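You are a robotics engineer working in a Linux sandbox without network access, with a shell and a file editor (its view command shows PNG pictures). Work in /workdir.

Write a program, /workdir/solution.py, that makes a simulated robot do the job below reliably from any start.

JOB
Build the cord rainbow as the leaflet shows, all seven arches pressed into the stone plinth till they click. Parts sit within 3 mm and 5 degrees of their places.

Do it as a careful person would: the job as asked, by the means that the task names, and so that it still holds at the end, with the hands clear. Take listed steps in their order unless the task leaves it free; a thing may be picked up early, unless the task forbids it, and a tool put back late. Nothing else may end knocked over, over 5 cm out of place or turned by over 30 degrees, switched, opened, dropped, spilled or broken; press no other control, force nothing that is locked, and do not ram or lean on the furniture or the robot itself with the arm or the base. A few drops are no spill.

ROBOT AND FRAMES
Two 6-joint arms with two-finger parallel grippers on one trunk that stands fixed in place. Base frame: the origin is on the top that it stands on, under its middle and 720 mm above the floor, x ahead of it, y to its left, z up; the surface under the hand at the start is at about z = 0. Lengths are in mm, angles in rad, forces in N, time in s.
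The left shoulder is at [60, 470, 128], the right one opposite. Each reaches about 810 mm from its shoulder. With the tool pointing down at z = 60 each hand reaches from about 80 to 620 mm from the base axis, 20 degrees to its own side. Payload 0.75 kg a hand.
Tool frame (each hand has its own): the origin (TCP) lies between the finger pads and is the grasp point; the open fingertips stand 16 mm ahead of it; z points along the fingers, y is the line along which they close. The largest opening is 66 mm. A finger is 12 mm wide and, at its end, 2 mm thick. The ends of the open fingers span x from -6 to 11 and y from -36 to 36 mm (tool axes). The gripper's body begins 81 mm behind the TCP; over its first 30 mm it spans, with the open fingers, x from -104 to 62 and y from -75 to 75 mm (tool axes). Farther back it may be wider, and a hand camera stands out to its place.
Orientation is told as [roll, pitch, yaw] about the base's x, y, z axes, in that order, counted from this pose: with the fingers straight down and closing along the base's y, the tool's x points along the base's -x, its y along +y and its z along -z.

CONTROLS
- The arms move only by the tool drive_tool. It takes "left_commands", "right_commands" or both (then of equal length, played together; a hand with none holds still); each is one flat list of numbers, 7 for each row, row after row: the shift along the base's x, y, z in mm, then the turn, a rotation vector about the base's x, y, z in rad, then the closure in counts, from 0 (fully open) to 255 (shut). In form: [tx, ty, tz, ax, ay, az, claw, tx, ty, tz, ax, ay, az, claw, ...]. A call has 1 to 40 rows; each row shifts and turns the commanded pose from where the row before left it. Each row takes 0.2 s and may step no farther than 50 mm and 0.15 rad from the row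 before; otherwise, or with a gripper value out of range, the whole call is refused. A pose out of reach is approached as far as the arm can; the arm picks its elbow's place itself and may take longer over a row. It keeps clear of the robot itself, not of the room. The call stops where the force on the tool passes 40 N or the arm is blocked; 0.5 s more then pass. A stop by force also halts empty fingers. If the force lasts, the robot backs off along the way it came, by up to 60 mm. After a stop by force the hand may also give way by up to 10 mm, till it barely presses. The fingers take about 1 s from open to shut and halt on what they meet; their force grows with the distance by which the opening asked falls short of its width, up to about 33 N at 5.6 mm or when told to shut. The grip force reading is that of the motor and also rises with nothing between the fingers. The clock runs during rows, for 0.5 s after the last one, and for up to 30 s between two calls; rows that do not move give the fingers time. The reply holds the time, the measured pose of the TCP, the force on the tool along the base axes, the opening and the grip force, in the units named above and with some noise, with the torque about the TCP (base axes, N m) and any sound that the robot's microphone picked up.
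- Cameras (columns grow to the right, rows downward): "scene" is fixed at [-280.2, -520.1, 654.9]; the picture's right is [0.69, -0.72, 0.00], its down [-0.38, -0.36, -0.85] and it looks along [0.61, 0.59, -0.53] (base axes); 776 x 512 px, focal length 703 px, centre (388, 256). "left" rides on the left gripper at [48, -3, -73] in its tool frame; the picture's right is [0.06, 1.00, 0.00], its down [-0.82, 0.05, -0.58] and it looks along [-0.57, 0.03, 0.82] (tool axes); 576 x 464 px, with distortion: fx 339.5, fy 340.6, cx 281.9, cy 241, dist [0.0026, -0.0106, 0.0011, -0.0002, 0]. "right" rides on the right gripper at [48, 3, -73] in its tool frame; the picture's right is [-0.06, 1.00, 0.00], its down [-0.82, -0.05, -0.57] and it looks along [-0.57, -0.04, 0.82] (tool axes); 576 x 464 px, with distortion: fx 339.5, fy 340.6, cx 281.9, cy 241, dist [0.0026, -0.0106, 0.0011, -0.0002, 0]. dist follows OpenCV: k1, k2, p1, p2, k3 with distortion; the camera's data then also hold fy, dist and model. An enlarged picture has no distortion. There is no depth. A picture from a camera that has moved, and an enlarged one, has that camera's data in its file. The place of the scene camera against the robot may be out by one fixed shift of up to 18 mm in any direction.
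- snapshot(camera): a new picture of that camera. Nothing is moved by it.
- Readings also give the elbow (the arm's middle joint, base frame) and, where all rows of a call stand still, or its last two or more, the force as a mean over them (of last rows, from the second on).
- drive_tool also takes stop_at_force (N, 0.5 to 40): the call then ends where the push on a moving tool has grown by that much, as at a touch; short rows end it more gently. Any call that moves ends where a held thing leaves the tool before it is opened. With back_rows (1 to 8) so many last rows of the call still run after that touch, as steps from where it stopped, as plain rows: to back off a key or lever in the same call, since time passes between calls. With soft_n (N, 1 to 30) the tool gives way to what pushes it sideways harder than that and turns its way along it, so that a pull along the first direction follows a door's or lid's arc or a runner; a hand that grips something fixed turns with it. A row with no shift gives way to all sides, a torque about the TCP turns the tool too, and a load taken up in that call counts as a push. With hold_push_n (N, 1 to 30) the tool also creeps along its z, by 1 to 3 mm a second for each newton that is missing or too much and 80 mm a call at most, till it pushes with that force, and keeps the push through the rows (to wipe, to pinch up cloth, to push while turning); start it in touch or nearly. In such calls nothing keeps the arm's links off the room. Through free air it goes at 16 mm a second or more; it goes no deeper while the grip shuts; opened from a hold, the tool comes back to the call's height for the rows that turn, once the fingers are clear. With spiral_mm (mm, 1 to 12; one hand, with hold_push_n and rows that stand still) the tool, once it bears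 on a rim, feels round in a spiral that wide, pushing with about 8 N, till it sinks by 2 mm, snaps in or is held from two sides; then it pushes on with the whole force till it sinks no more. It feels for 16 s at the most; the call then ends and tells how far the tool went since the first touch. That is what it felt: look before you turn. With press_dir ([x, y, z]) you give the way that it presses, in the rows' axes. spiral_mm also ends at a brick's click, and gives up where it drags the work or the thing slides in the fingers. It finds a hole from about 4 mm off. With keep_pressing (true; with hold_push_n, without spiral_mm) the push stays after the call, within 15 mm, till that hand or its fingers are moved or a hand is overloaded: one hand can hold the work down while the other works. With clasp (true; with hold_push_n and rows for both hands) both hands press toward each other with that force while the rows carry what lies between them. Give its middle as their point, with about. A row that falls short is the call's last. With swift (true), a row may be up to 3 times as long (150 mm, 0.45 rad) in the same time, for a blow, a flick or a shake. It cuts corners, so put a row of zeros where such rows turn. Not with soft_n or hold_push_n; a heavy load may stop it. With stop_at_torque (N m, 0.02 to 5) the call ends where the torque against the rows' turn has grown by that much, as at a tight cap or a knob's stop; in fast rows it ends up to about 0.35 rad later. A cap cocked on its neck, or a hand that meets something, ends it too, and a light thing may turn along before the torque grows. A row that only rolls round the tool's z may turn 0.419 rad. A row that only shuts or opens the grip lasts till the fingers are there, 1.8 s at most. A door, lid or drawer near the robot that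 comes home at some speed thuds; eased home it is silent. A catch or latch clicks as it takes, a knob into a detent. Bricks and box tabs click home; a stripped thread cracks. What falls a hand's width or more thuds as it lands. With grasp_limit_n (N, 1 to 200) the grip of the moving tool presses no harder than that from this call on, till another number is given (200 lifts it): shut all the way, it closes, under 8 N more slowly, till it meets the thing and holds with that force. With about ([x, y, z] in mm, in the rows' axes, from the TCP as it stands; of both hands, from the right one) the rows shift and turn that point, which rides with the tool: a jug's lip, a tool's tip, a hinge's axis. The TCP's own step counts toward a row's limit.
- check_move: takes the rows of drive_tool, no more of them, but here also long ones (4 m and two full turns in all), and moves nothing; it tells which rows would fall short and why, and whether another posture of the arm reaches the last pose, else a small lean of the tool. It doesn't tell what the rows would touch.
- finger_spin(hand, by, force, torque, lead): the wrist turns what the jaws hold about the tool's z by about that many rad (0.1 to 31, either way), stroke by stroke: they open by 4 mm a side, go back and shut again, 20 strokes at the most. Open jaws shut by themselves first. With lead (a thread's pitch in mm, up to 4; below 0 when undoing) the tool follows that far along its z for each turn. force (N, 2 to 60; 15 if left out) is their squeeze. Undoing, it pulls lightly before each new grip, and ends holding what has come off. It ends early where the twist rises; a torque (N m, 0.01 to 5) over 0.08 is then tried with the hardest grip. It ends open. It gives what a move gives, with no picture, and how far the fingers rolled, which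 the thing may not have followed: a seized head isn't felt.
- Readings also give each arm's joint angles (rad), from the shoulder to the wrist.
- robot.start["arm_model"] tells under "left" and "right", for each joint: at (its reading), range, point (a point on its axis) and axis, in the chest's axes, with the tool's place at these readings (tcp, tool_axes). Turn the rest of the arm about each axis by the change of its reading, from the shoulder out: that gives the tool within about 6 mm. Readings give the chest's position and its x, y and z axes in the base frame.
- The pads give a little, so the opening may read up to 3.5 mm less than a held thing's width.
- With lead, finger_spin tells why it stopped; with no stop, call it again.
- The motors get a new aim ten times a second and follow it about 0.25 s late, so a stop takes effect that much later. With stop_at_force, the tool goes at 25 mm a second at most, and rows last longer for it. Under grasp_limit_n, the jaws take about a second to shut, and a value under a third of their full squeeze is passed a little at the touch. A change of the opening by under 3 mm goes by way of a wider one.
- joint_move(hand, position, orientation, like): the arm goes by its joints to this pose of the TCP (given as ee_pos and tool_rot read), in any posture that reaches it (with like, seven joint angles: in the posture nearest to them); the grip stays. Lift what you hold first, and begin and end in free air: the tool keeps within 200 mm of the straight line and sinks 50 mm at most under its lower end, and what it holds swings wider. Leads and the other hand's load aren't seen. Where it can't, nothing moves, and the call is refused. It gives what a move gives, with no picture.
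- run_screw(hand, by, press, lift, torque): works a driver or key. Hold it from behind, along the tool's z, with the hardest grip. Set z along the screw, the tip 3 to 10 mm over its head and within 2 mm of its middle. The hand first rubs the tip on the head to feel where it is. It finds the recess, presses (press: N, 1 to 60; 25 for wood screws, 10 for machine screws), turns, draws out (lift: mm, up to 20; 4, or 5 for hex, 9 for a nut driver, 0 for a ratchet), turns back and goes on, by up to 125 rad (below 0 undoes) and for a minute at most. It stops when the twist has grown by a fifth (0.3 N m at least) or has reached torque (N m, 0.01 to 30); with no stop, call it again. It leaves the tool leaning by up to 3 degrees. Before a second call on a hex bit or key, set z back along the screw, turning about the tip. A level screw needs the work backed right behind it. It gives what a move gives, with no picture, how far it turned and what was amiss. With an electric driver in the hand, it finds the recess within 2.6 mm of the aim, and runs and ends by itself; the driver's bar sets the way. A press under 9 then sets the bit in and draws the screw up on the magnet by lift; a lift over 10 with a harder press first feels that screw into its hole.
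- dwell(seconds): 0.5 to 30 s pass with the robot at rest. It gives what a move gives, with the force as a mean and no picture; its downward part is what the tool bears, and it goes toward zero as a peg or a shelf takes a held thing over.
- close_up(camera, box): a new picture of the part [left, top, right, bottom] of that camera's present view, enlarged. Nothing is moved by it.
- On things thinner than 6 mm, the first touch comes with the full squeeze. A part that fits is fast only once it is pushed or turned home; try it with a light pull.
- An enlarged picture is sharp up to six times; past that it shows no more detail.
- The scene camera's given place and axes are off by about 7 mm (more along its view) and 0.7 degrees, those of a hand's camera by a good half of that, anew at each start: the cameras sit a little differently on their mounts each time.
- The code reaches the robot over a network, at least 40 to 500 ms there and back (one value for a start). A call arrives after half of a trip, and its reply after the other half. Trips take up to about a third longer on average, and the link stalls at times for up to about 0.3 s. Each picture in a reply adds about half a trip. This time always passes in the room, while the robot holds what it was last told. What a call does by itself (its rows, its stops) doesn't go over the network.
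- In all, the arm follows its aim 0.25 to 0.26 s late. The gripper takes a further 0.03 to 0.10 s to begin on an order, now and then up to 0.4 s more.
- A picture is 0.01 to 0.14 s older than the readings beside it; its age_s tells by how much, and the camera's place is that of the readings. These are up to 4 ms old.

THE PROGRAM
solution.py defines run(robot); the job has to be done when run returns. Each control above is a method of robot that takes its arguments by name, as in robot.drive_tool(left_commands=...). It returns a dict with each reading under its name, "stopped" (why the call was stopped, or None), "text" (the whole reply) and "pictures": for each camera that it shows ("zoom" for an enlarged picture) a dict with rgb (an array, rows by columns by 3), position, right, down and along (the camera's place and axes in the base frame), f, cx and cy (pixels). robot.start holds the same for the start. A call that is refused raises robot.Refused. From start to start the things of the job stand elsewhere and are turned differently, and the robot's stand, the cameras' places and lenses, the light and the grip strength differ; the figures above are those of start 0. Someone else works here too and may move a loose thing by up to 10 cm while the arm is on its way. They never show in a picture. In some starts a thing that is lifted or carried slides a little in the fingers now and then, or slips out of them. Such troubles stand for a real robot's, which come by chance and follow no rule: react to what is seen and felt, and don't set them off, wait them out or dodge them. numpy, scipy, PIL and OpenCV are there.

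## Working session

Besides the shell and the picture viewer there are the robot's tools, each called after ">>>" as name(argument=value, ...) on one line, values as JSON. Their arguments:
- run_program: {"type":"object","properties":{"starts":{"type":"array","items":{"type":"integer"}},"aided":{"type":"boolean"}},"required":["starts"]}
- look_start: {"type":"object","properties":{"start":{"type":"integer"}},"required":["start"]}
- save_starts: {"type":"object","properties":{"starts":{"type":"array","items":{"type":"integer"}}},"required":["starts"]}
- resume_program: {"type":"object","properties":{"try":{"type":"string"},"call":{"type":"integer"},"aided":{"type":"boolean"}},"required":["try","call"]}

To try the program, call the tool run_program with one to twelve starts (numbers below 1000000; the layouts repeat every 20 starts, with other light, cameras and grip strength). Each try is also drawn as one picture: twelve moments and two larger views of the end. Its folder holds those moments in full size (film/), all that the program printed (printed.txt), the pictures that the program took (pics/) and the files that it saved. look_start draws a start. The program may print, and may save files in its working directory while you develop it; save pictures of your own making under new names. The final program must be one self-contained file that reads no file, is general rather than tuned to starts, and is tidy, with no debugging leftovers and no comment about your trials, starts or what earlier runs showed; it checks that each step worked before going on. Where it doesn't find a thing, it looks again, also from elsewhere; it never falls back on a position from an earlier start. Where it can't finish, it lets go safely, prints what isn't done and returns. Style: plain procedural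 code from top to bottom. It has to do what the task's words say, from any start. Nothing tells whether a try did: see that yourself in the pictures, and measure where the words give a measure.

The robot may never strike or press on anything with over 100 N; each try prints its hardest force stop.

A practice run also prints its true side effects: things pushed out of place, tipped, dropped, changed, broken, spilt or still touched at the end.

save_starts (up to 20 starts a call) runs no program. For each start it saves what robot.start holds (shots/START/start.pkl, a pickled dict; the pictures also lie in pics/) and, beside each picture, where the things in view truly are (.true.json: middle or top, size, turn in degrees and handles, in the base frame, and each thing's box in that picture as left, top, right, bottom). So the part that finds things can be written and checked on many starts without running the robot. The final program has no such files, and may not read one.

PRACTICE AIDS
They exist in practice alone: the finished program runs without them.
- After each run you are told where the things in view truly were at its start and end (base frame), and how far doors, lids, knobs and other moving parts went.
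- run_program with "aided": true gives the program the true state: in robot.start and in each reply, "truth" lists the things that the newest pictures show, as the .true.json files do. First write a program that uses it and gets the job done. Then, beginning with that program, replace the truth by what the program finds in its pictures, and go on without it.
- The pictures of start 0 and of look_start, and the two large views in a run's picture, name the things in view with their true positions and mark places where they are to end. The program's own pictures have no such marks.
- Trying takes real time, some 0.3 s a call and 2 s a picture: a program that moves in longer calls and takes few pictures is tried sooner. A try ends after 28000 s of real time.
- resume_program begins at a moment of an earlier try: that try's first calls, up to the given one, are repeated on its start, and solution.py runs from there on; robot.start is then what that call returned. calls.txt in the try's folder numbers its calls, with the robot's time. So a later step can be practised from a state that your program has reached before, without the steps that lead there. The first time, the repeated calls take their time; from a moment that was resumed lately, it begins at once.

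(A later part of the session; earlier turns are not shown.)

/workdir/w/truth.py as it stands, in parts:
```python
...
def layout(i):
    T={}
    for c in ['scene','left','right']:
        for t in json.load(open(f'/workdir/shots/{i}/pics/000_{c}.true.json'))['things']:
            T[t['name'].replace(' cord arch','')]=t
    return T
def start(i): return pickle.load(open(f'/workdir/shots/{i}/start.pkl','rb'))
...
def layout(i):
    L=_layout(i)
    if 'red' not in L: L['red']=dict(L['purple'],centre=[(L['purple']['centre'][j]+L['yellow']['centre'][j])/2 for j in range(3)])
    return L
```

```bash
cd /workdir; d=$(ls -d runs/* | tail -1); head -42 $d/printed.txt | cut -c1-330
```

```text
j0 0.8 [-0.   0.8 -1.1  3.   0.7 -2.4] [ 2.7 -0.2  0.2 -3.3  0.1  2.3] 
j0 1.6 [ 1.2  1.2 -1.8  3.   1.1 -2.7] [ 2.9 -0.6  0.9 -3.3 -0.2  2.6] 
j0 2.5 [ 0.8  0.3 -1.7  1.7  0.2 -1.1] [ 4.8  0.3  0.8 -2.1  0.6  1. ] 
j0 3.3 [ 2.3  0.4 -2.2  1.7  0.6 -1.1] [ 4.8  0.2  1.3 -2.1  0.3  1. ] 
j0 4.1 [-0.3 -1.3 -1.4  3.5  0.3 -1.5] [ 8.9  1.9  0.5 -3.8  0.6  1.4] 
j0 4.9 [ 0.9 -1.5 -1.2  3.5  0.3 -1.8] [ 9.2  2.1  0.3 -3.8  0.6  1.7] 
j0 5.7 [ 1.  -1.4 -1.6  3.5  0.7 -1.2] [10.7  2.   0.7 -3.8  0.2  1.1] 
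j0 6.5 [ 2.8 -0.8 -3.2  2.3  0.1  0.6] [10.4  1.4  2.3 -2.6  0.8 -0.7] 
j0 7.3 [ 0.9 -1.  -2.7  2.2 -0.3 -2.8] [13.8  1.6  1.8 -2.6  1.2  2.7] 
j0 8.2 [ 1.3 -0.8 -2.8  2.2 -0.3 -0.9] [14.9  1.4  1.9 -2.6  1.2  0.8] 
all 9.0 [-0.1  1.  -5.2  5.5  1.6  0.4] [17.7  2.6  2.3 -4.3  0.8  1. ] 
all 9.8 [ 0.   2.8 -6.1  5.7  1.6  1.1] [19.1  3.8  1.2 -3.1  2.3  1.8] 
all 10.6 [ 0.4  0.5 -8.3 -0.1  2.4  2.8] [20.2  9.1  1.4  4.3  2.9  1.6] 
all 11.4 [ 1.8  2.9 -9.5  1.4  3.6  4.2] [20.3  9.7  0.6  4.3  3.3  1.7] 
all 12.2 [  1.9   4.3 -11.4   3.    5.3   0.3] [21.7 11.3  0.5  4.1  3.1  7.1] 
all 13.0 [  0.8   1.6 -13.2   3.6   4.4   1. ] [24.3 17.   0.3  5.1  5.5  7.9] 
all 13.8 [  0.2   3.1 -13.6   3.7   4.1  -0.1] [26.5 18.5 -1.3  6.4  7.3 10.5] 
all 14.6 [ -1.    4.8 -14.4   5.2   5.7  -1.3] [29.1 19.8 -2.5  6.5  7.2 13.2] 
all 15.5 [  0.1  -0.8 -10.7  -0.1  -0.1  -0.6] [29.5 28.4 -8.2 13.2 14.5 14. ] 
all 16.3 [  1.5   1.7 -12.3   1.4   1.4   0.9] [29.6 28.9 -8.6 13.2 14.5 14. ] 
all 17.1 [  3.1   3.9 -14.7   0.8   3.    1.6] [29.5 29.7 -8.3 15.4 14.4 14.7] 
all 17.9 [  0.8   5.2 -14.7   3.9   3.2  -0. ] [ 33.3  31.4 -10.2  13.8  15.7  17.9] 
big+ 19.0 [  3.1   0.7 -12.6   3.3   3.4  -2.9] [331.1  35.9 -12.3  14.3  15.5  20.8] 
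big- 20.2 [ -6.9   2.4 -12.4   1.6   4.    1.4] [ 41.   34.2 -12.5  16.1  14.9  16.5] 
big+ 21.3 [  3.1   0.6 -11.5   2.5   2.9  -1.2] [331.1  36.  -13.4  15.1  16.   19.1] 
big- 22.5 [-4.8  1.2 -9.8 -0.7  3.   2.6] [ 39.   35.4 -15.1  18.4  15.9  15.3] 
big+ 23.6 [  6.5   1.  -11.1   1.    3.3   1.5] [327.7  35.6 -13.8  16.7  15.6  16.4] 
big- 24.8 [-4.6 -0.4 -9.1 -2.7  1.5  1.1] [ 38.7  37.1 -15.8  20.3  17.4  16.8] 
zero 25.6 [262.9, -309.4, 337.4] [-12.  47.  28.] 
tiny 26.6 [263.0, -309.4, 337.5] [-12.  47.  28.] 
tiny 27.6 [263.1, -309.4, 337.6] [-12.  47.  28.] 
tiny 28.6 [263.1, -309.4, 337.7] [-12.  47.  28.] 
tiny 29.6 [263.2, -309.2, 337.7] [-12.  47.  28.] 
tiny 30.6 [263.3, -309.3, 337.8] [-12.  47.  26.] 
tiny 31.6 [263.4, -309.3, 337.8] [-12.  47.  26.] 
tiny 32.6 [263.4, -309.4, 337.8] [-12.  47.  26.] 
tiny 33.6 [263.5, -309.4, 337.9] [-12.  47.  26.] 
y.5 34.6 [263.5, -309.4, 337.9] [-14.  47.  26.] 
y.5 35.6 [263.6, -309.3, 337.8] [-14.  47.  23.] 
y.5 36.7 [263.7, -309.2, 337.9] [-14.  47.  24.] 
y.5 37.7 [263.7, -309.2, 338.0] [-14.  47.  24.] 
y.5 38.7 [263.7, -308.2, 337.4] [-16.  49.  23.] 
```

```bash
cd /workdir; ls; ls w runs; cat w/kin.py; cat w/vis0.py; cat w/truth.py
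```

```text
pics
runs
shots
solution.py
start0
w
runs:
002_start1
003_start0
004_start0
005_start0
006_start0
008_start2
008_start3
008_start5
009_start5

w:
a.png
an2.py
an3.pkl
an3.py
an4.pkl
an4.py
an5.py
b.png
col.py
exp2.py
exp3.py
exp4.py
exp5.py
kin.py
mont.py
reach.py
scenes0.png
scenes12.png
scenes16.png
scenes4.png
scenes8.png
truth.py
vis0.py
import numpy as np
from scipy.spatial.transform import Rotation as Rot
DOWN=np.diag([-1.,1.,-1.])
J6=[0,1,3,4,5,6]
def pose(R,p):
    T=np.eye(4); T[:3,:3]=R; T[:3,3]=p; return T
def inv(T):
    return pose(T[:3,:3].T,-T[:3,:3].T@T[:3,3])
def rv(v): return Rot.from_rotvec(v).as_matrix()
def lg(R): return Rot.from_matrix(R).as_rotvec()
def read_pose(r,h):
    return pose(Rot.from_euler('xyz',r[h+'_tool_rot']).as_matrix()@DOWN,r[h+'_ee_pos'])
def cam_pose(p):
    R=np.array([p['right'],p['down'],p['along']]).T
    u,_,v=np.linalg.svd(R)
    return pose(u@v,p['position'])
def arm(start,h):
    m=start['arm_model'][h]; c=np.array(start['chest position'])
    ax=np.array(m['axis'])[J6]; ax/=np.linalg.norm(ax,axis=1)[:,None]
    u,_,v=np.linalg.svd(np.array(m['tool_axes']).T)
    return dict(at=np.array(m['at'])[J6],pt=np.array(m['point'])[J6]+c,ax=ax,lim=np.array(m['range'])[J6],T=pose(u@v,np.array(m['tcp'])+c))
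def fk(a,q,full=False):
    T=np.eye(4); P=[];A=[]
    for i in range(6):
        P.append(T[:3,:3]@a['pt'][i]+T[:3,3]); A.append(T[:3,:3]@a['ax'][i])
        R=rv(a['ax'][i]*(q[i]-a['at'][i])); T=T@pose(R,a['pt'][i]-R@a['pt'][i])
    T=T@a['T']
    if not full: return T
    P=np.array(P);A=np.array(A)
    return T,np.vstack([np.cross(A,T[:3,3]-P).T,A.T]),P
def ik(a,T,q):
    q=np.array(q,float)
    for _ in range(60):
        F,J,_=fk(a,q,True)
        e=np.r_[T[:3,3]-F[:3,3],200*lg(T[:3,:3]@F[:3,:3].T)]
        if np.abs(e).max()<0.005: break
        J[3:]*=200
        d=np.linalg.solve(J.T@J+4*np.eye(6),J.T@e)
        q=np.clip(q+d*min(1,0.4/np.abs(d).max()),a['lim'][:,0],a['lim'][:,1])
    return q,np.abs(e).max()
import cv2,numpy as np
from scipy.ndimage import map_coordinates,gaussian_filter1d
from scipy.optimize import least_squares
from kin import *
HX=np.r_[-(20+14*np.arange(7))[::-1],20+14*np.arange(7)].astype(float)
def project(pic,T,P):
    c=(P-T[:3,3])@T[:3,:3]; z=np.maximum(c[...,2],1)
    x,y=c[...,0]/z,c[...,1]/z
    if 'dist' in pic:
        k1,k2,p1,p2,k3=pic['dist']; r=np.minimum(x*x+y*y,2); g=1+r*(k1+r*(k2+r*k3))
        x,y=x*g+2*p1*x*y+p2*(r+2*x*x),y*g+p1*(r+2*y*y)+2*p2*x*y
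    return np.stack([pic['f']*x+pic['cx']-.5,pic.get('fy',pic['f'])*y+pic['cy']-.5],-1)
def rays(pic,T,uv):
    K=np.array([[pic['f'],0,pic['cx']-.5],[0,pic.get('fy',pic['f']),pic['cy']-.5],[0,0,1]])
    xy=cv2.undistortPoints(np.array(uv,float).reshape(-1,1,2),K,np.array(pic.get('dist',np.zeros(5)),float))[:,0]
    return np.c_[xy,np.ones(len(xy))]@T[:3,:3].T
def on_plane(pic,T,uv,z):
    d=rays(pic,T,uv); return T[:3,3]+d*((z-T[2,3])/d[:,2])[:,None]
def blobs(pic,size):
    g=cv2.GaussianBlur(pic['rgb'].astype(np.float32).mean(2),(0,0),0.7)
    k=int(size*1.8)|1
    bg=cv2.morphologyEx(g,cv2.MORPH_CLOSE,cv2.getStructuringElement(cv2.MORPH_ELLIPSE,(k,k)))
    d=1-g/(bg+1)
    n,lab,st,cen=cv2.connectedComponentsWithStats(((d>0.25)&(bg>40)).astype(np.uint8))
    ok=(st[:,4]>0.1*size**2)&(st[:,4]<2*size**2)&(st[:,4]>0.45*st[:,2]*st[:,3])&(st[:,2:4].max(1)<2*size)
    return cen[ok]
def holes(pic,T,size):
    uv=blobs(pic,size); P=on_plane(pic,T,uv,34)[:,:2]
    best=(0,)
    D=np.linalg.norm(P[:,None]-P[None],axis=2)
    for i,j in zip(*np.nonzero(np.triu((D>32)&(D<54)))):
        a=(P[j]-P[i])/40; idx={6:i,7:j}
        for side,ks in ((-1,range(5,-1,-1)),(1,range(8,14))):
            last=P[i] if side<0 else P[j]; st=side*a*14
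            for k in ks:
                d=np.linalg.norm(P-last-st,axis=1); m=d.argmin()
                if d[m]>3: break
                idx[k]=m; st=0.6*st+0.4*(P[m]-last); last=P[m]
        if len(idx)>best[0]: best=(len(idx),idx)
    if best[0]<10: return None
    k=np.array(sorted(best[1])); return k,uv[[best[1][x] for x in k]]
def nudge(T,x): return pose(rv(x[3:6]/200)@T[:3,:3],T[:3,3]+x[:3])
def plinth_edges(c,hx=HX,rad=3.1,L=125,W=36):
    P=[];D=[];kind=[]
    t=np.linspace(-.94,.94,30); s=np.linspace(-.85,.85,10)
    for sg in (-1,1):
        P+=[np.c_[t*L,0*t+sg*W,0*t],np.c_[0*s+sg*L,s*W,0*s]]; D+=[np.tile([-sg,0,0],(30,1)),np.tile([0,sg,0],(10,1))]; kind+=[0]*40
    a=np.arange(10)*np.pi/5
    for x in hx:
        P.append(np.c_[x+rad*np.cos(a),rad*np.sin(a),0*a]); D.append(np.c_[-np.sin(a),np.cos(a),0*a]); kind+=[1]*10
    return np.vstack(P),np.vstack(D).astype(float),np.array(kind)
def search(pic,T,P,D,reach):
    uv=project(pic,T,P); t=project(pic,T,P+D*.1)-uv; t/=np.linalg.norm(t,axis=1)[:,None]; n=np.c_[t[:,1],-t[:,0]]
    s=np.arange(-reach-1,reach+1.01,.25)
    q=uv[:,None]+n[:,None]*s[None,:,None]
    g=pic['rgb'].astype(np.float32).mean(2)
    pr=sum(map_coordinates(g,[(q+t[:,None]*o)[...,1],(q+t[:,None]*o)[...,0]],order=1,cval=np.nan) for o in (-.7,0,.7))/3
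    gr=np.abs(gaussian_filter1d(pr,2.5,axis=1,order=1))*4
    ok=~np.isnan(gr).any(1); gr=np.nan_to_num(gr)
    k=gr[:,4:-4].argmax(1)+4; i=np.arange(len(k))
    a,b,c=gr[i,k-1],gr[i,k],gr[i,k+1]
    ok&=(b>=a)&(b>=c)&(b>2.5)
    off=s[k]+.25*np.clip(.5*(a-c)/np.minimum(a-2*b+c,-1e-6),-1,1)
    return uv+n*off[:,None],n,ok
def fit_plinth(pic,T,Tp,size=9):
    h=holes(pic,T,size)
    if h is None: return None
    k,uv=h; X=HX[k]
    C=inv(Tp)@T
    e=project(pic,C,np.array([[100.,0,0],[-100,0,0]]))
    if (e[0]-e[1])@(uv[-1]-uv[0])<0: X=-X
    H=np.c_[X,0*X,0*X]
    x=least_squares(lambda x:np.r_[(project(pic,nudge(C,x),H)-uv).ravel(),x*.02],np.zeros(6)).x; C=nudge(C,x)
    P,D,kind=plinth_edges(None)
    for reach in (7,4,2,2):
        m,n,ok=search(pic,C,P,D,reach)
        if reach>2: ok&=kind==0
        f=lambda x:np.r_[((project(pic,nudge(C,x),P[ok])-m[ok])*n[ok]).sum(1),(project(pic,nudge(C,x),H)-uv).ravel()*(2 if reach>2 else .01)]
        r=least_squares(f,np.zeros(6),loss='cauchy',f_scale=reach/5); C=nudge(C,r.x)
    return C,(P[ok],m[ok],n[ok],kind[ok]),np.median(np.abs(r.fun[:ok.sum()]))
import json,pickle,numpy as np
NAMES=['purple','blue','teal','green','yellow','orange','red']
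def layout(i):
    T={}
    for c in ['scene','left','right']:
        for t in json.load(open(f'/workdir/shots/{i}/pics/000_{c}.true.json'))['things']:
            T[t['name'].replace(' cord arch','')]=t
    return T
def start(i): return pickle.load(open(f'/workdir/shots/{i}/start.pkl','rb'))
_layout=layout
def layout(i):
    L=_layout(i)
    if 'red' not in L: L['red']=dict(L['purple'],centre=[(L['purple']['centre'][j]+L['yellow']['centre'][j])/2 for j in range(3)])
    return L
```

```bash
cd /workdir; cat w/exp3.py; ls runs/006_start0 runs/006_start0/pics; cat shots/0/pics/*scene*.true.json | head -c 5000
```

```text
import pickle
def run(robot):
    S=robot.start
    A={h:arm(S,h) for h in ('left','right')}
    cmd={h:read_pose(S,h) for h in A}
    TC={h:inv(read_pose(S,h))@cam_pose(S['pictures'][h]) for h in A}
    OFF={'left':np.array([11.19,-7.02,8.11,-13.77,-42.68,-41.22])/1000,'right':np.array([3.31,-0.58,6.21,-16.5,-26.45,-29.23])/1000}
    claw={'left':0,'right':0}; last=[S]; log=[]
    G=inv(pose(rv([0,0,.00274]),[-3.53,.2,0]))
    def qm(h,r): return ik(A[h],read_pose(r,h),np.array(r[h+'_joint angles'])[J6])[0]
    def true(h,r): return fk(A[h],qm(h,r)+OFF[h])
    def go(h,T,extra=1,step=40,**kw):
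        d=T[:3,3]-cmd[h][:3,3]; w=lg(T[:3,:3]@cmd[h][:3,:3].T)
        n=max(1,int(np.ceil(max(np.linalg.norm(d)/step,np.linalg.norm(w)/0.12))))
        r=robot.drive_tool(**{h+'_commands':[*map(float,d/n),*map(float,w/n),claw[h]]*n+([0]*6+[claw[h]])*extra},**kw)
        cmd[h]=T.copy(); last[0]=r
        if r['stopped']: print('STOP',r['text'][:600])
        return r
    W=np.array([7,33,18,9,10,12])/1000
    hi={h:np.array([5,8,6,4,6,6])/1000 for h in A}; lo={h:hi[h]-W for h in A}
    def servo(h,T,n=6,tol=0.5,step=40,tag=''):
        qt=ik(A[h],T,qm(h,last[0]))[0]-OFF[h]
        for i in range(n):
            q=qm(h,last[0]); qc=ik(A[h],cmd[h],q)[0]; e=qt-q
            mv=np.abs(e)>np.array([.8,.8,1,2,2,2.5])/1000
            qn=np.where(mv,qt+np.where(e>0,hi[h],lo[h]),qc)
            r=go(h,fk(A[h],qn),step=step); q2=qm(h,r); gap=qn-q2
            up=mv&(e>0); dn=mv&(e<0)
            g=0.6
            hi[h]=np.where(up,hi[h]+g*(gap-hi[h]),hi[h]); lo[h]=np.where(dn,lo[h]+g*(gap-lo[h]),lo[h])
            E=true(h,r); ep=E[:3,3]-T[:3,3]; er=np.degrees(lg(E[:3,:3]@T[:3,:3].T))
            print(' servo',tag,i,np.round(e*1000,1),'->',np.round((qt-q2)*1000,1),np.round(ep,1),np.round(er,2))
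            if np.linalg.norm(ep)<tol and np.linalg.norm(er)<0.3: break
        return r
    def arch(r,name='teal'):
        r=robot.snapshot(camera='scene') if r is None else r
        return [(t['name'][:6],t['centre'],t['yaw'],t['tilt'],t['foot_top_z']) for t in r['truth'] if name in t['name'] or 'plinth' in t['name']]
    def zoom(cam,P,rad):
        p=robot.snapshot(camera=cam)['pictures'][cam]; C=cam_pose(p)
        if cam!='scene': C=true(cam,last[0])@TC[cam]
        c=(P-C[:3,3])@C[:3,:3]; u=p['f']*c[0]/c[2]+p['cx']; v=p['f']*c[1]/c[2]+p['cy']; s=p['f']*rad/c[2]
        H,Wd=p['rgb'].shape[:2]
        r=robot.close_up(camera=cam,box=[max(0,int(u-s)),max(0,int(v-s*.7)),min(Wd,int(u+s)),min(H,int(v+s*.7))])
        log.append((cam,r['pictures']['zoom'],{k:v for k,v in last[0].items() if k not in('truth','text')}))
        return r
    def view(c,az,el,D):
        v=np.array([np.cos(az)*np.cos(el),np.sin(az)*np.cos(el),np.sin(el)])
        z=-v; y=np.array([np.sin(az),-np.cos(az),0])
        return pose(np.array([y,np.cross(z,y),z]).T@rv([-0.25,0,0]),c+D*v)@inv(TC['right'])
    Tp=G@pose(rv([0,0,np.radians(12)]),[223,-3,34])
    Ta=G@pose(rv([0,0,np.radians(20)]),[257,143,22])
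    top=30+48; grip=pose(DOWN,[0,0,top+10])
    up=lambda T,z: pose(np.eye(3),[0,0,z])@T
    claw['left']=150
    servo('left',up(Tp@grip,90),n=2)
    servo('right',view(Tp[:3,3]+[0,0,210],np.radians(-78),0.1,330),n=1)
    zoom('right',up(Tp@grip,140)[:3,3],150)
    servo('left',up(Tp@pose(rv([0,0,1.57]),[0,0,0])@grip,90),n=2)
    zoom('right',up(Tp@grip,140)[:3,3],150)
    servo('left',up(Ta@grip,100),n=2)
    servo('left',up(Ta@grip,15),n=3)
    servo('left',Ta@grip,tag='grasp')
    robot.snapshot(camera='left'); print(arch(zoom('scene',(Ta@grip)[:3,3],80)))
    claw['left']=255; r=go('left',cmd['left'],5); print('closed',r['left_width'],r['left_gripper_force'],true('left',r)[:3,3]-(Ta@grip)[:3,3])
    robot.snapshot(camera='left'); print(arch(zoom('scene',(Ta@grip)[:3,3],80)))
    r=servo('left',up(Ta@grip,25),n=1,step=5); print(arch(None),r['left_width'])
    r=servo('left',up(Ta@grip,110),n=1); 
    r=servo('left',up(Tp@grip,90),n=1)
    servo('right',view(Tp[:3,3]+[0,0,30],np.radians(-78),0.7,330),n=1)
    r=servo('left',up(Tp@grip,19),n=8,tag='hover');robot.snapshot(camera='left')
    print(arch(zoom('right',Tp[:3,3],70))); zoom('scene',Tp[:3,3],70)
    pickle.dump((S,log),open('exp3.pkl','wb'))
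    for z in (14,10,5,0):
        r=servo('left',up(Tp@grip,z),n=1,step=3,tag=f'z{z}'); print(r['left_ft_force'],[l for l in r['text'].split('\n') if not l.startswith(('left','right','chest'))])
        print(arch(zoom('right',Tp[:3,3],70)))
    for k in range(8):
        r=go('left',up(cmd['left'],-3),step=2); print('press',k,true('left',r)[:3,3]-(Tp@grip)[:3,3],r['left_ft_force'],[l for l in r['text'].split('\n') if not l.startswith(('left','right','chest'))],arch(None))
        if r['stopped']: break
    print(arch(zoom('right',Tp[:3,3],70)))
    pickle.dump((S,log),open('exp3.pkl','wb'))
runs/006_start0:
calls.txt
exp3.pkl
film
film.png
pics
printed.txt
solution.py

runs/006_start0/pics:
000_left.json
000_left.png
000_right.json
000_right.png
000_scene.json
000_scene.png
005_right.json
005_right.png
006_zoom.json
006_zoom.png
010_right.json
010_right.png
011_zoom.json
011_zoom.png
026_left.json
026_left.png
027_scene.json
027_scene.png
028_zoom.json
028_zoom.png
030_left.json
030_left.png
031_scene.json
031_scene.png
032_zoom.json
032_zoom.png
034_scene.json
034_scene.png
048_left.json
048_left.png
049_right.json
049_right.png
050_zoom.json
050_zoom.png
051_scene.json
051_scene.png
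052_zoom.json
052_zoom.png
054_right.json
054_right.png
055_zoom.json
055_zoom.png
058_right.json
058_right.png
059_zoom.json
059_zoom.png
061_right.json
061_right.png
062_zoom.json
062_zoom.png
064_right.json
064_right.png
065_zoom.json
065_zoom.png
068_scene.json
068_scene.png
070_scene.json
070_scene.png
072_scene.json
072_scene.png
074_scene.json
074_scene.png
076_scene.json
076_scene.png
078_scene.json
078_scene.png
080_scene.json
080_scene.png
082_scene.json
082_scene.png
083_right.json
083_right.png
084_zoom.json
084_zoom.png
{"time_s": 0.0, "things": [{"name": "stone plinth", "centre": [223.0, -3.0, 17.0], "size": [250.0, 72.0, 34.0], "yaw": -168.0, "tilt": 0, "foot_top_z": [0.0, 34.0], "box": [296, 303, 442, 447]}, {"name": "purple cord arch", "centre": [242.0, 185.0, 43.0], "size": [55.0, 12.0, 72.0], "yaw": 20.0, "tilt": 0, "foot_top_z": [7.0, 79.0], "box": [284, 271, 305, 313]}, {"name": "blue cord arch", "centre": [327.0, -243.0, 50.0], "size": [83.0, 12.0, 86.0], "yaw": 39.0, "tilt": 0, "foot_top_z": [7.0, 93.0], "box": [562, 360, 584, 435]}, {"name": "teal cord arch", "centre": [257.0, 143.0, 57.0], "size": [109.0, 12.0, 100.0], "yaw": 20.0, "tilt": 0, "foot_top_z": [7.0, 107.0], "box": [300, 259, 340, 331]}, {"name": "green cord arch", "centre": [300.0, -209.0, 64.0], "size": [137.0, 12.0, 114.0], "yaw": 39.0, "tilt": 0, "foot_top_z": [7.0, 121.0], "box": [526, 336, 550, 451]}, {"name": "yellow cord arch", "centre": [212.0, 267.0, 71.0], "size": [165.0, 12.0, 128.0], "yaw": 20.0, "tilt": 0, "foot_top_z": [7.0, 135.0], "box": [212, 223, 277, 320]}, {"name": "orange cord arch", "centre": [272.0, -175.0, 78.0], "size": [193.0, 12.0, 142.0], "yaw": 39.0, "tilt": 0, "foot_top_z": [7.0, 149.0], "box": [492, 312, 514, 468]}, {"name": "red cord arch", "centre": [227.0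, 226.0, 85.0], "size": [221.0, 12.0, 156.0], "yaw": 20.0, "tilt": 0, "foot_top_z": [7.0, 163.0], "box": [225, 211, 309, 339]}, {"name": "small fringe tier", "centre": [360.0, -450.0, 18.0], "size": [79.0, 79.0, 36.0], "yaw": -159.0, "tilt": 0, "foot_top_z": [0.0, 36.0]}, {"name": "arch rack", "centre": [300.0, -209.0, 11.0], "size": [124.0, 212.0, 22.0], "yaw": -51.0, "tilt": 0, "foot_top_z": [0.0, 22.0], "box": [481, 352, 600, 493]}, {"name": "tree leaflet", "centre": [579.0, -490.0, 133.0], "size": [420.0, 193.0, 265.0], "yaw": -90.0, "tilt": 0, "foot_top_z": [0.0, 265.0], "box": [654, 207, 727, 379]}, {"name": "large fringe tier", "centre": [390.0, -580.0, 22.0], "size": [116.0, 116.0, 44.0], "yaw": 127.0, "tilt": 0, "foot_top_z": [0.0, 44.0]}, {"name": "arch rack", "centre": [235.0, 205.0, 11.0], "size": [168.0, 240.0, 22.0], "yaw": -70.0, "tilt": 0, "foot_top_z": [0.0, 22.0], "box": [192, 252, 367, 374]}, {"name": "rainbow leaflet", "centre": [573.0, 145.0, 133.0], "size": [420.0, 193.0, 265.0], "yaw": -93.0, "tilt": 0, "foot_top_z": [0.0, 265.0], "box": [337, 66, 592, 314]}]}
```

View /workdir/start0/pics/000_scene.png

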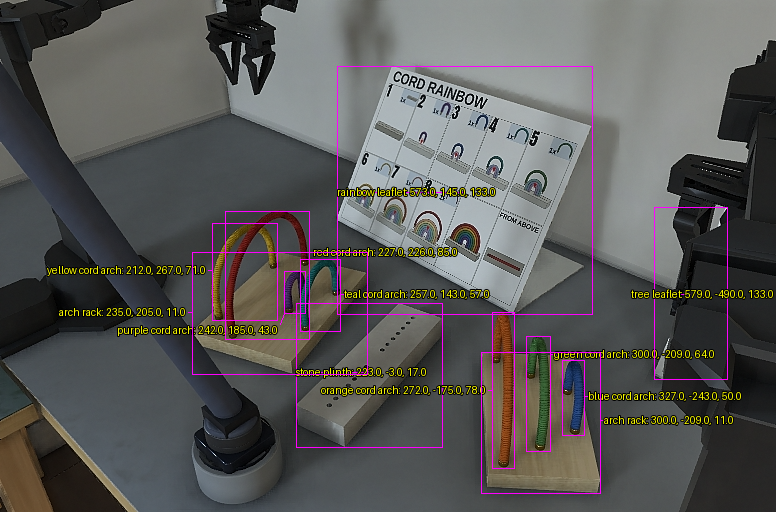

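```bash
cd /workdir; cat w/mont.py; P=runs/006_start0/pics; python3 w/mont.py w/a.png 3 $P/026_left.png $P/030_left.png $P/048_left.png $P/049_right.png $P/050_zoom.png $P/084_zoom.png; python3 - <<'E'
import sys; sys.path.insert(0,'w')
from truth import *
for i in range(20):
    L=layout(i); S=start(i)
    f=lambda n:(int(L[n]['centre'][0]),int(L[n]['centre'][1]),int(L[n]['yaw'])) if n in L else None
    print(i,'P',f('stone plinth'),'pur',f('purple'),'grn',f('green'),'RL',f('rainbow leaflet'),'TL',f('tree leaflet'),'cam',np.round(S['pictures']['scene']['position']).astype(int),int(S['pictures']['scene']['f']),np.round(S['left_ee_pos']).astype(int),np.round(S['right_ee_pos']).astype(int))
E
```

```text
import sys
from PIL import Image
out,cols=sys.argv[1],int(sys.argv[2]); fs=sys.argv[3:]
ims=[Image.open(f).convert('RGB') for f in fs]
w=max(i.width for i in ims); h=max(i.height for i in ims)
rows=(len(ims)+cols-1)//cols
M=Image.new('RGB',(w*cols,h*rows))
for k,i in enumerate(ims): M.paste(i,((k%cols)*w,(k//cols)*h))
if M.width>1600: M=M.resize((1600,int(M.height*1600/M.width)),Image.LANCZOS)
M.save(out)
0 P (223, -3, -168) pur (242, 185, 20) grn (300, -209, 39) RL (573, 145, -93) TL (579, -490, -90) cam [-280 -520  655] 703 [396 470 273] [ 342 -378  279]
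1 P (226, 35, 9) pur (269, 312, 23) grn (305, -212, 16) RL (557, 44, -89) TL (579, -490, -90) cam [-243 -460  602] 703 [289  23 232] [ 318 -272  270]
2 P (226, 29, -36) pur (268, 269, 23) grn (326, -286, -29) RL None TL None cam [ -85 -494  845] 602 [397 470 264] [ 319 -402  268]
3 P (233, 10, 105) pur (286, 262, -23) grn (224, -238, 14) RL None TL None cam [-283  567  747] 703 [397 470 277] [ 269 -405  283]
4 P (324, 58, -169) pur (341, 227, 5) grn (308, -121, 3) RL (585, 57, -91) TL None cam [ -39 -354  732] 703 [283  62 282] [ 291 -202  306]
5 P (199, -7, -57) pur (162, 223, 5) grn (243, -262, -25) RL (495, -66, -92) TL (529, -540, -90) cam [ -90 -454  851] 562 [395 470 204] [ 266 -323  342]
6 P (190, 89, 167) pur (325, 334, 30) grn (356, -142, 4) RL (584, 100, -90) TL (579, -440, -90) cam [-480  854 1372] 703 [340 101 232] [ 334 -252  277]
7 P (218, 67, 148) pur (242, 261, 1) grn (330, -174, 8) RL (571, 79, -88) TL (579, -490, -90) cam [-103 -351  865] 703 [346  77 232] [ 428 -328  234]
8 P (264, 157, -150) pur (340, 400, 13) grn (345, -73, 29) RL (629, 110, -90) TL (629, -390, -90) cam [-148 -366  593] 703 [320 154 272] [ 321 -150  233]
9 P (269, 106, -142) pur (371, 354, 17) grn (290, -102, 0) RL (625, 95, -92) TL (629, -440, -90) cam [ -96 -371  687] 703 [276  91 279] [ 355 -221  234]
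10 P (328, 199, 8) pur (368, 462, -18) grn (257, -59, -12) RL (634, 200, -90) TL (629, -340, -90) cam [-161 -225  792] 654 [295 198 292] [341 -96 232]
11 P (216, 251, -15) pur (323, 472, -4) grn (288, -52, 3) RL (604, 230, -91) TL (629, -340, -90) cam [-174 -435 1060] 703 [442 310 267] [345 -79 232]
12 P (206, 191, -36) pur (333, 391, -1) grn (184, -61, -3) RL (492, 73, -77) TL (579, -390, -90) cam [-395  465  783] 698 [310 172 254] [ 396 -471  251]
13 P (255, 83, -170) pur (317, 306, -10) grn (240, -75, 4) RL (527, -14, -82) TL (579, -490, -90) cam [-432  817  838] 703 [342  92 232] [ 357 -216  234]
14 P (232, -38, 73) pur (113, 193, -9) grn (234, -278, 0) RL None TL (479, -590, -90) cam [-226 -504  896] 606 [397 470 298] [ 318 -485  302]
15 P (427, 6, 75) pur (268, 264, -16) grn (335, -271, 1) RL None TL None cam [-114  602 1201] 703 [396 471 277] [ 328 -398  281]
16 P (342, 219, -26) pur (305, 438, 7) grn (350, -5, 23) RL (607, 164, -94) TL (629, -340, -90) cam [101 830 670] 540 [348 287 256] [ 396 -470  251]
17 P (241, -68, -22) pur (119, 179, -27) grn (208, -275, 16) RL None TL (529, -540, -90) cam [-113 -495  926] 590 [395 471 205] [ 346 -451  334]
18 P (295, -11, -113) pur (303, 204, -4) grn (329, -240, 10) RL None TL None cam [-28 460 901] 623 [396 470 205] [ 266 -323  350]
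19 P (247, 77, -25) pur (270, 307, 24) grn (233, -210, -37) RL (547, -21, -89) TL (579, -490, -90) cam [-284  849 1500] 703 [289  27 232] [ 394 -358  234]
```

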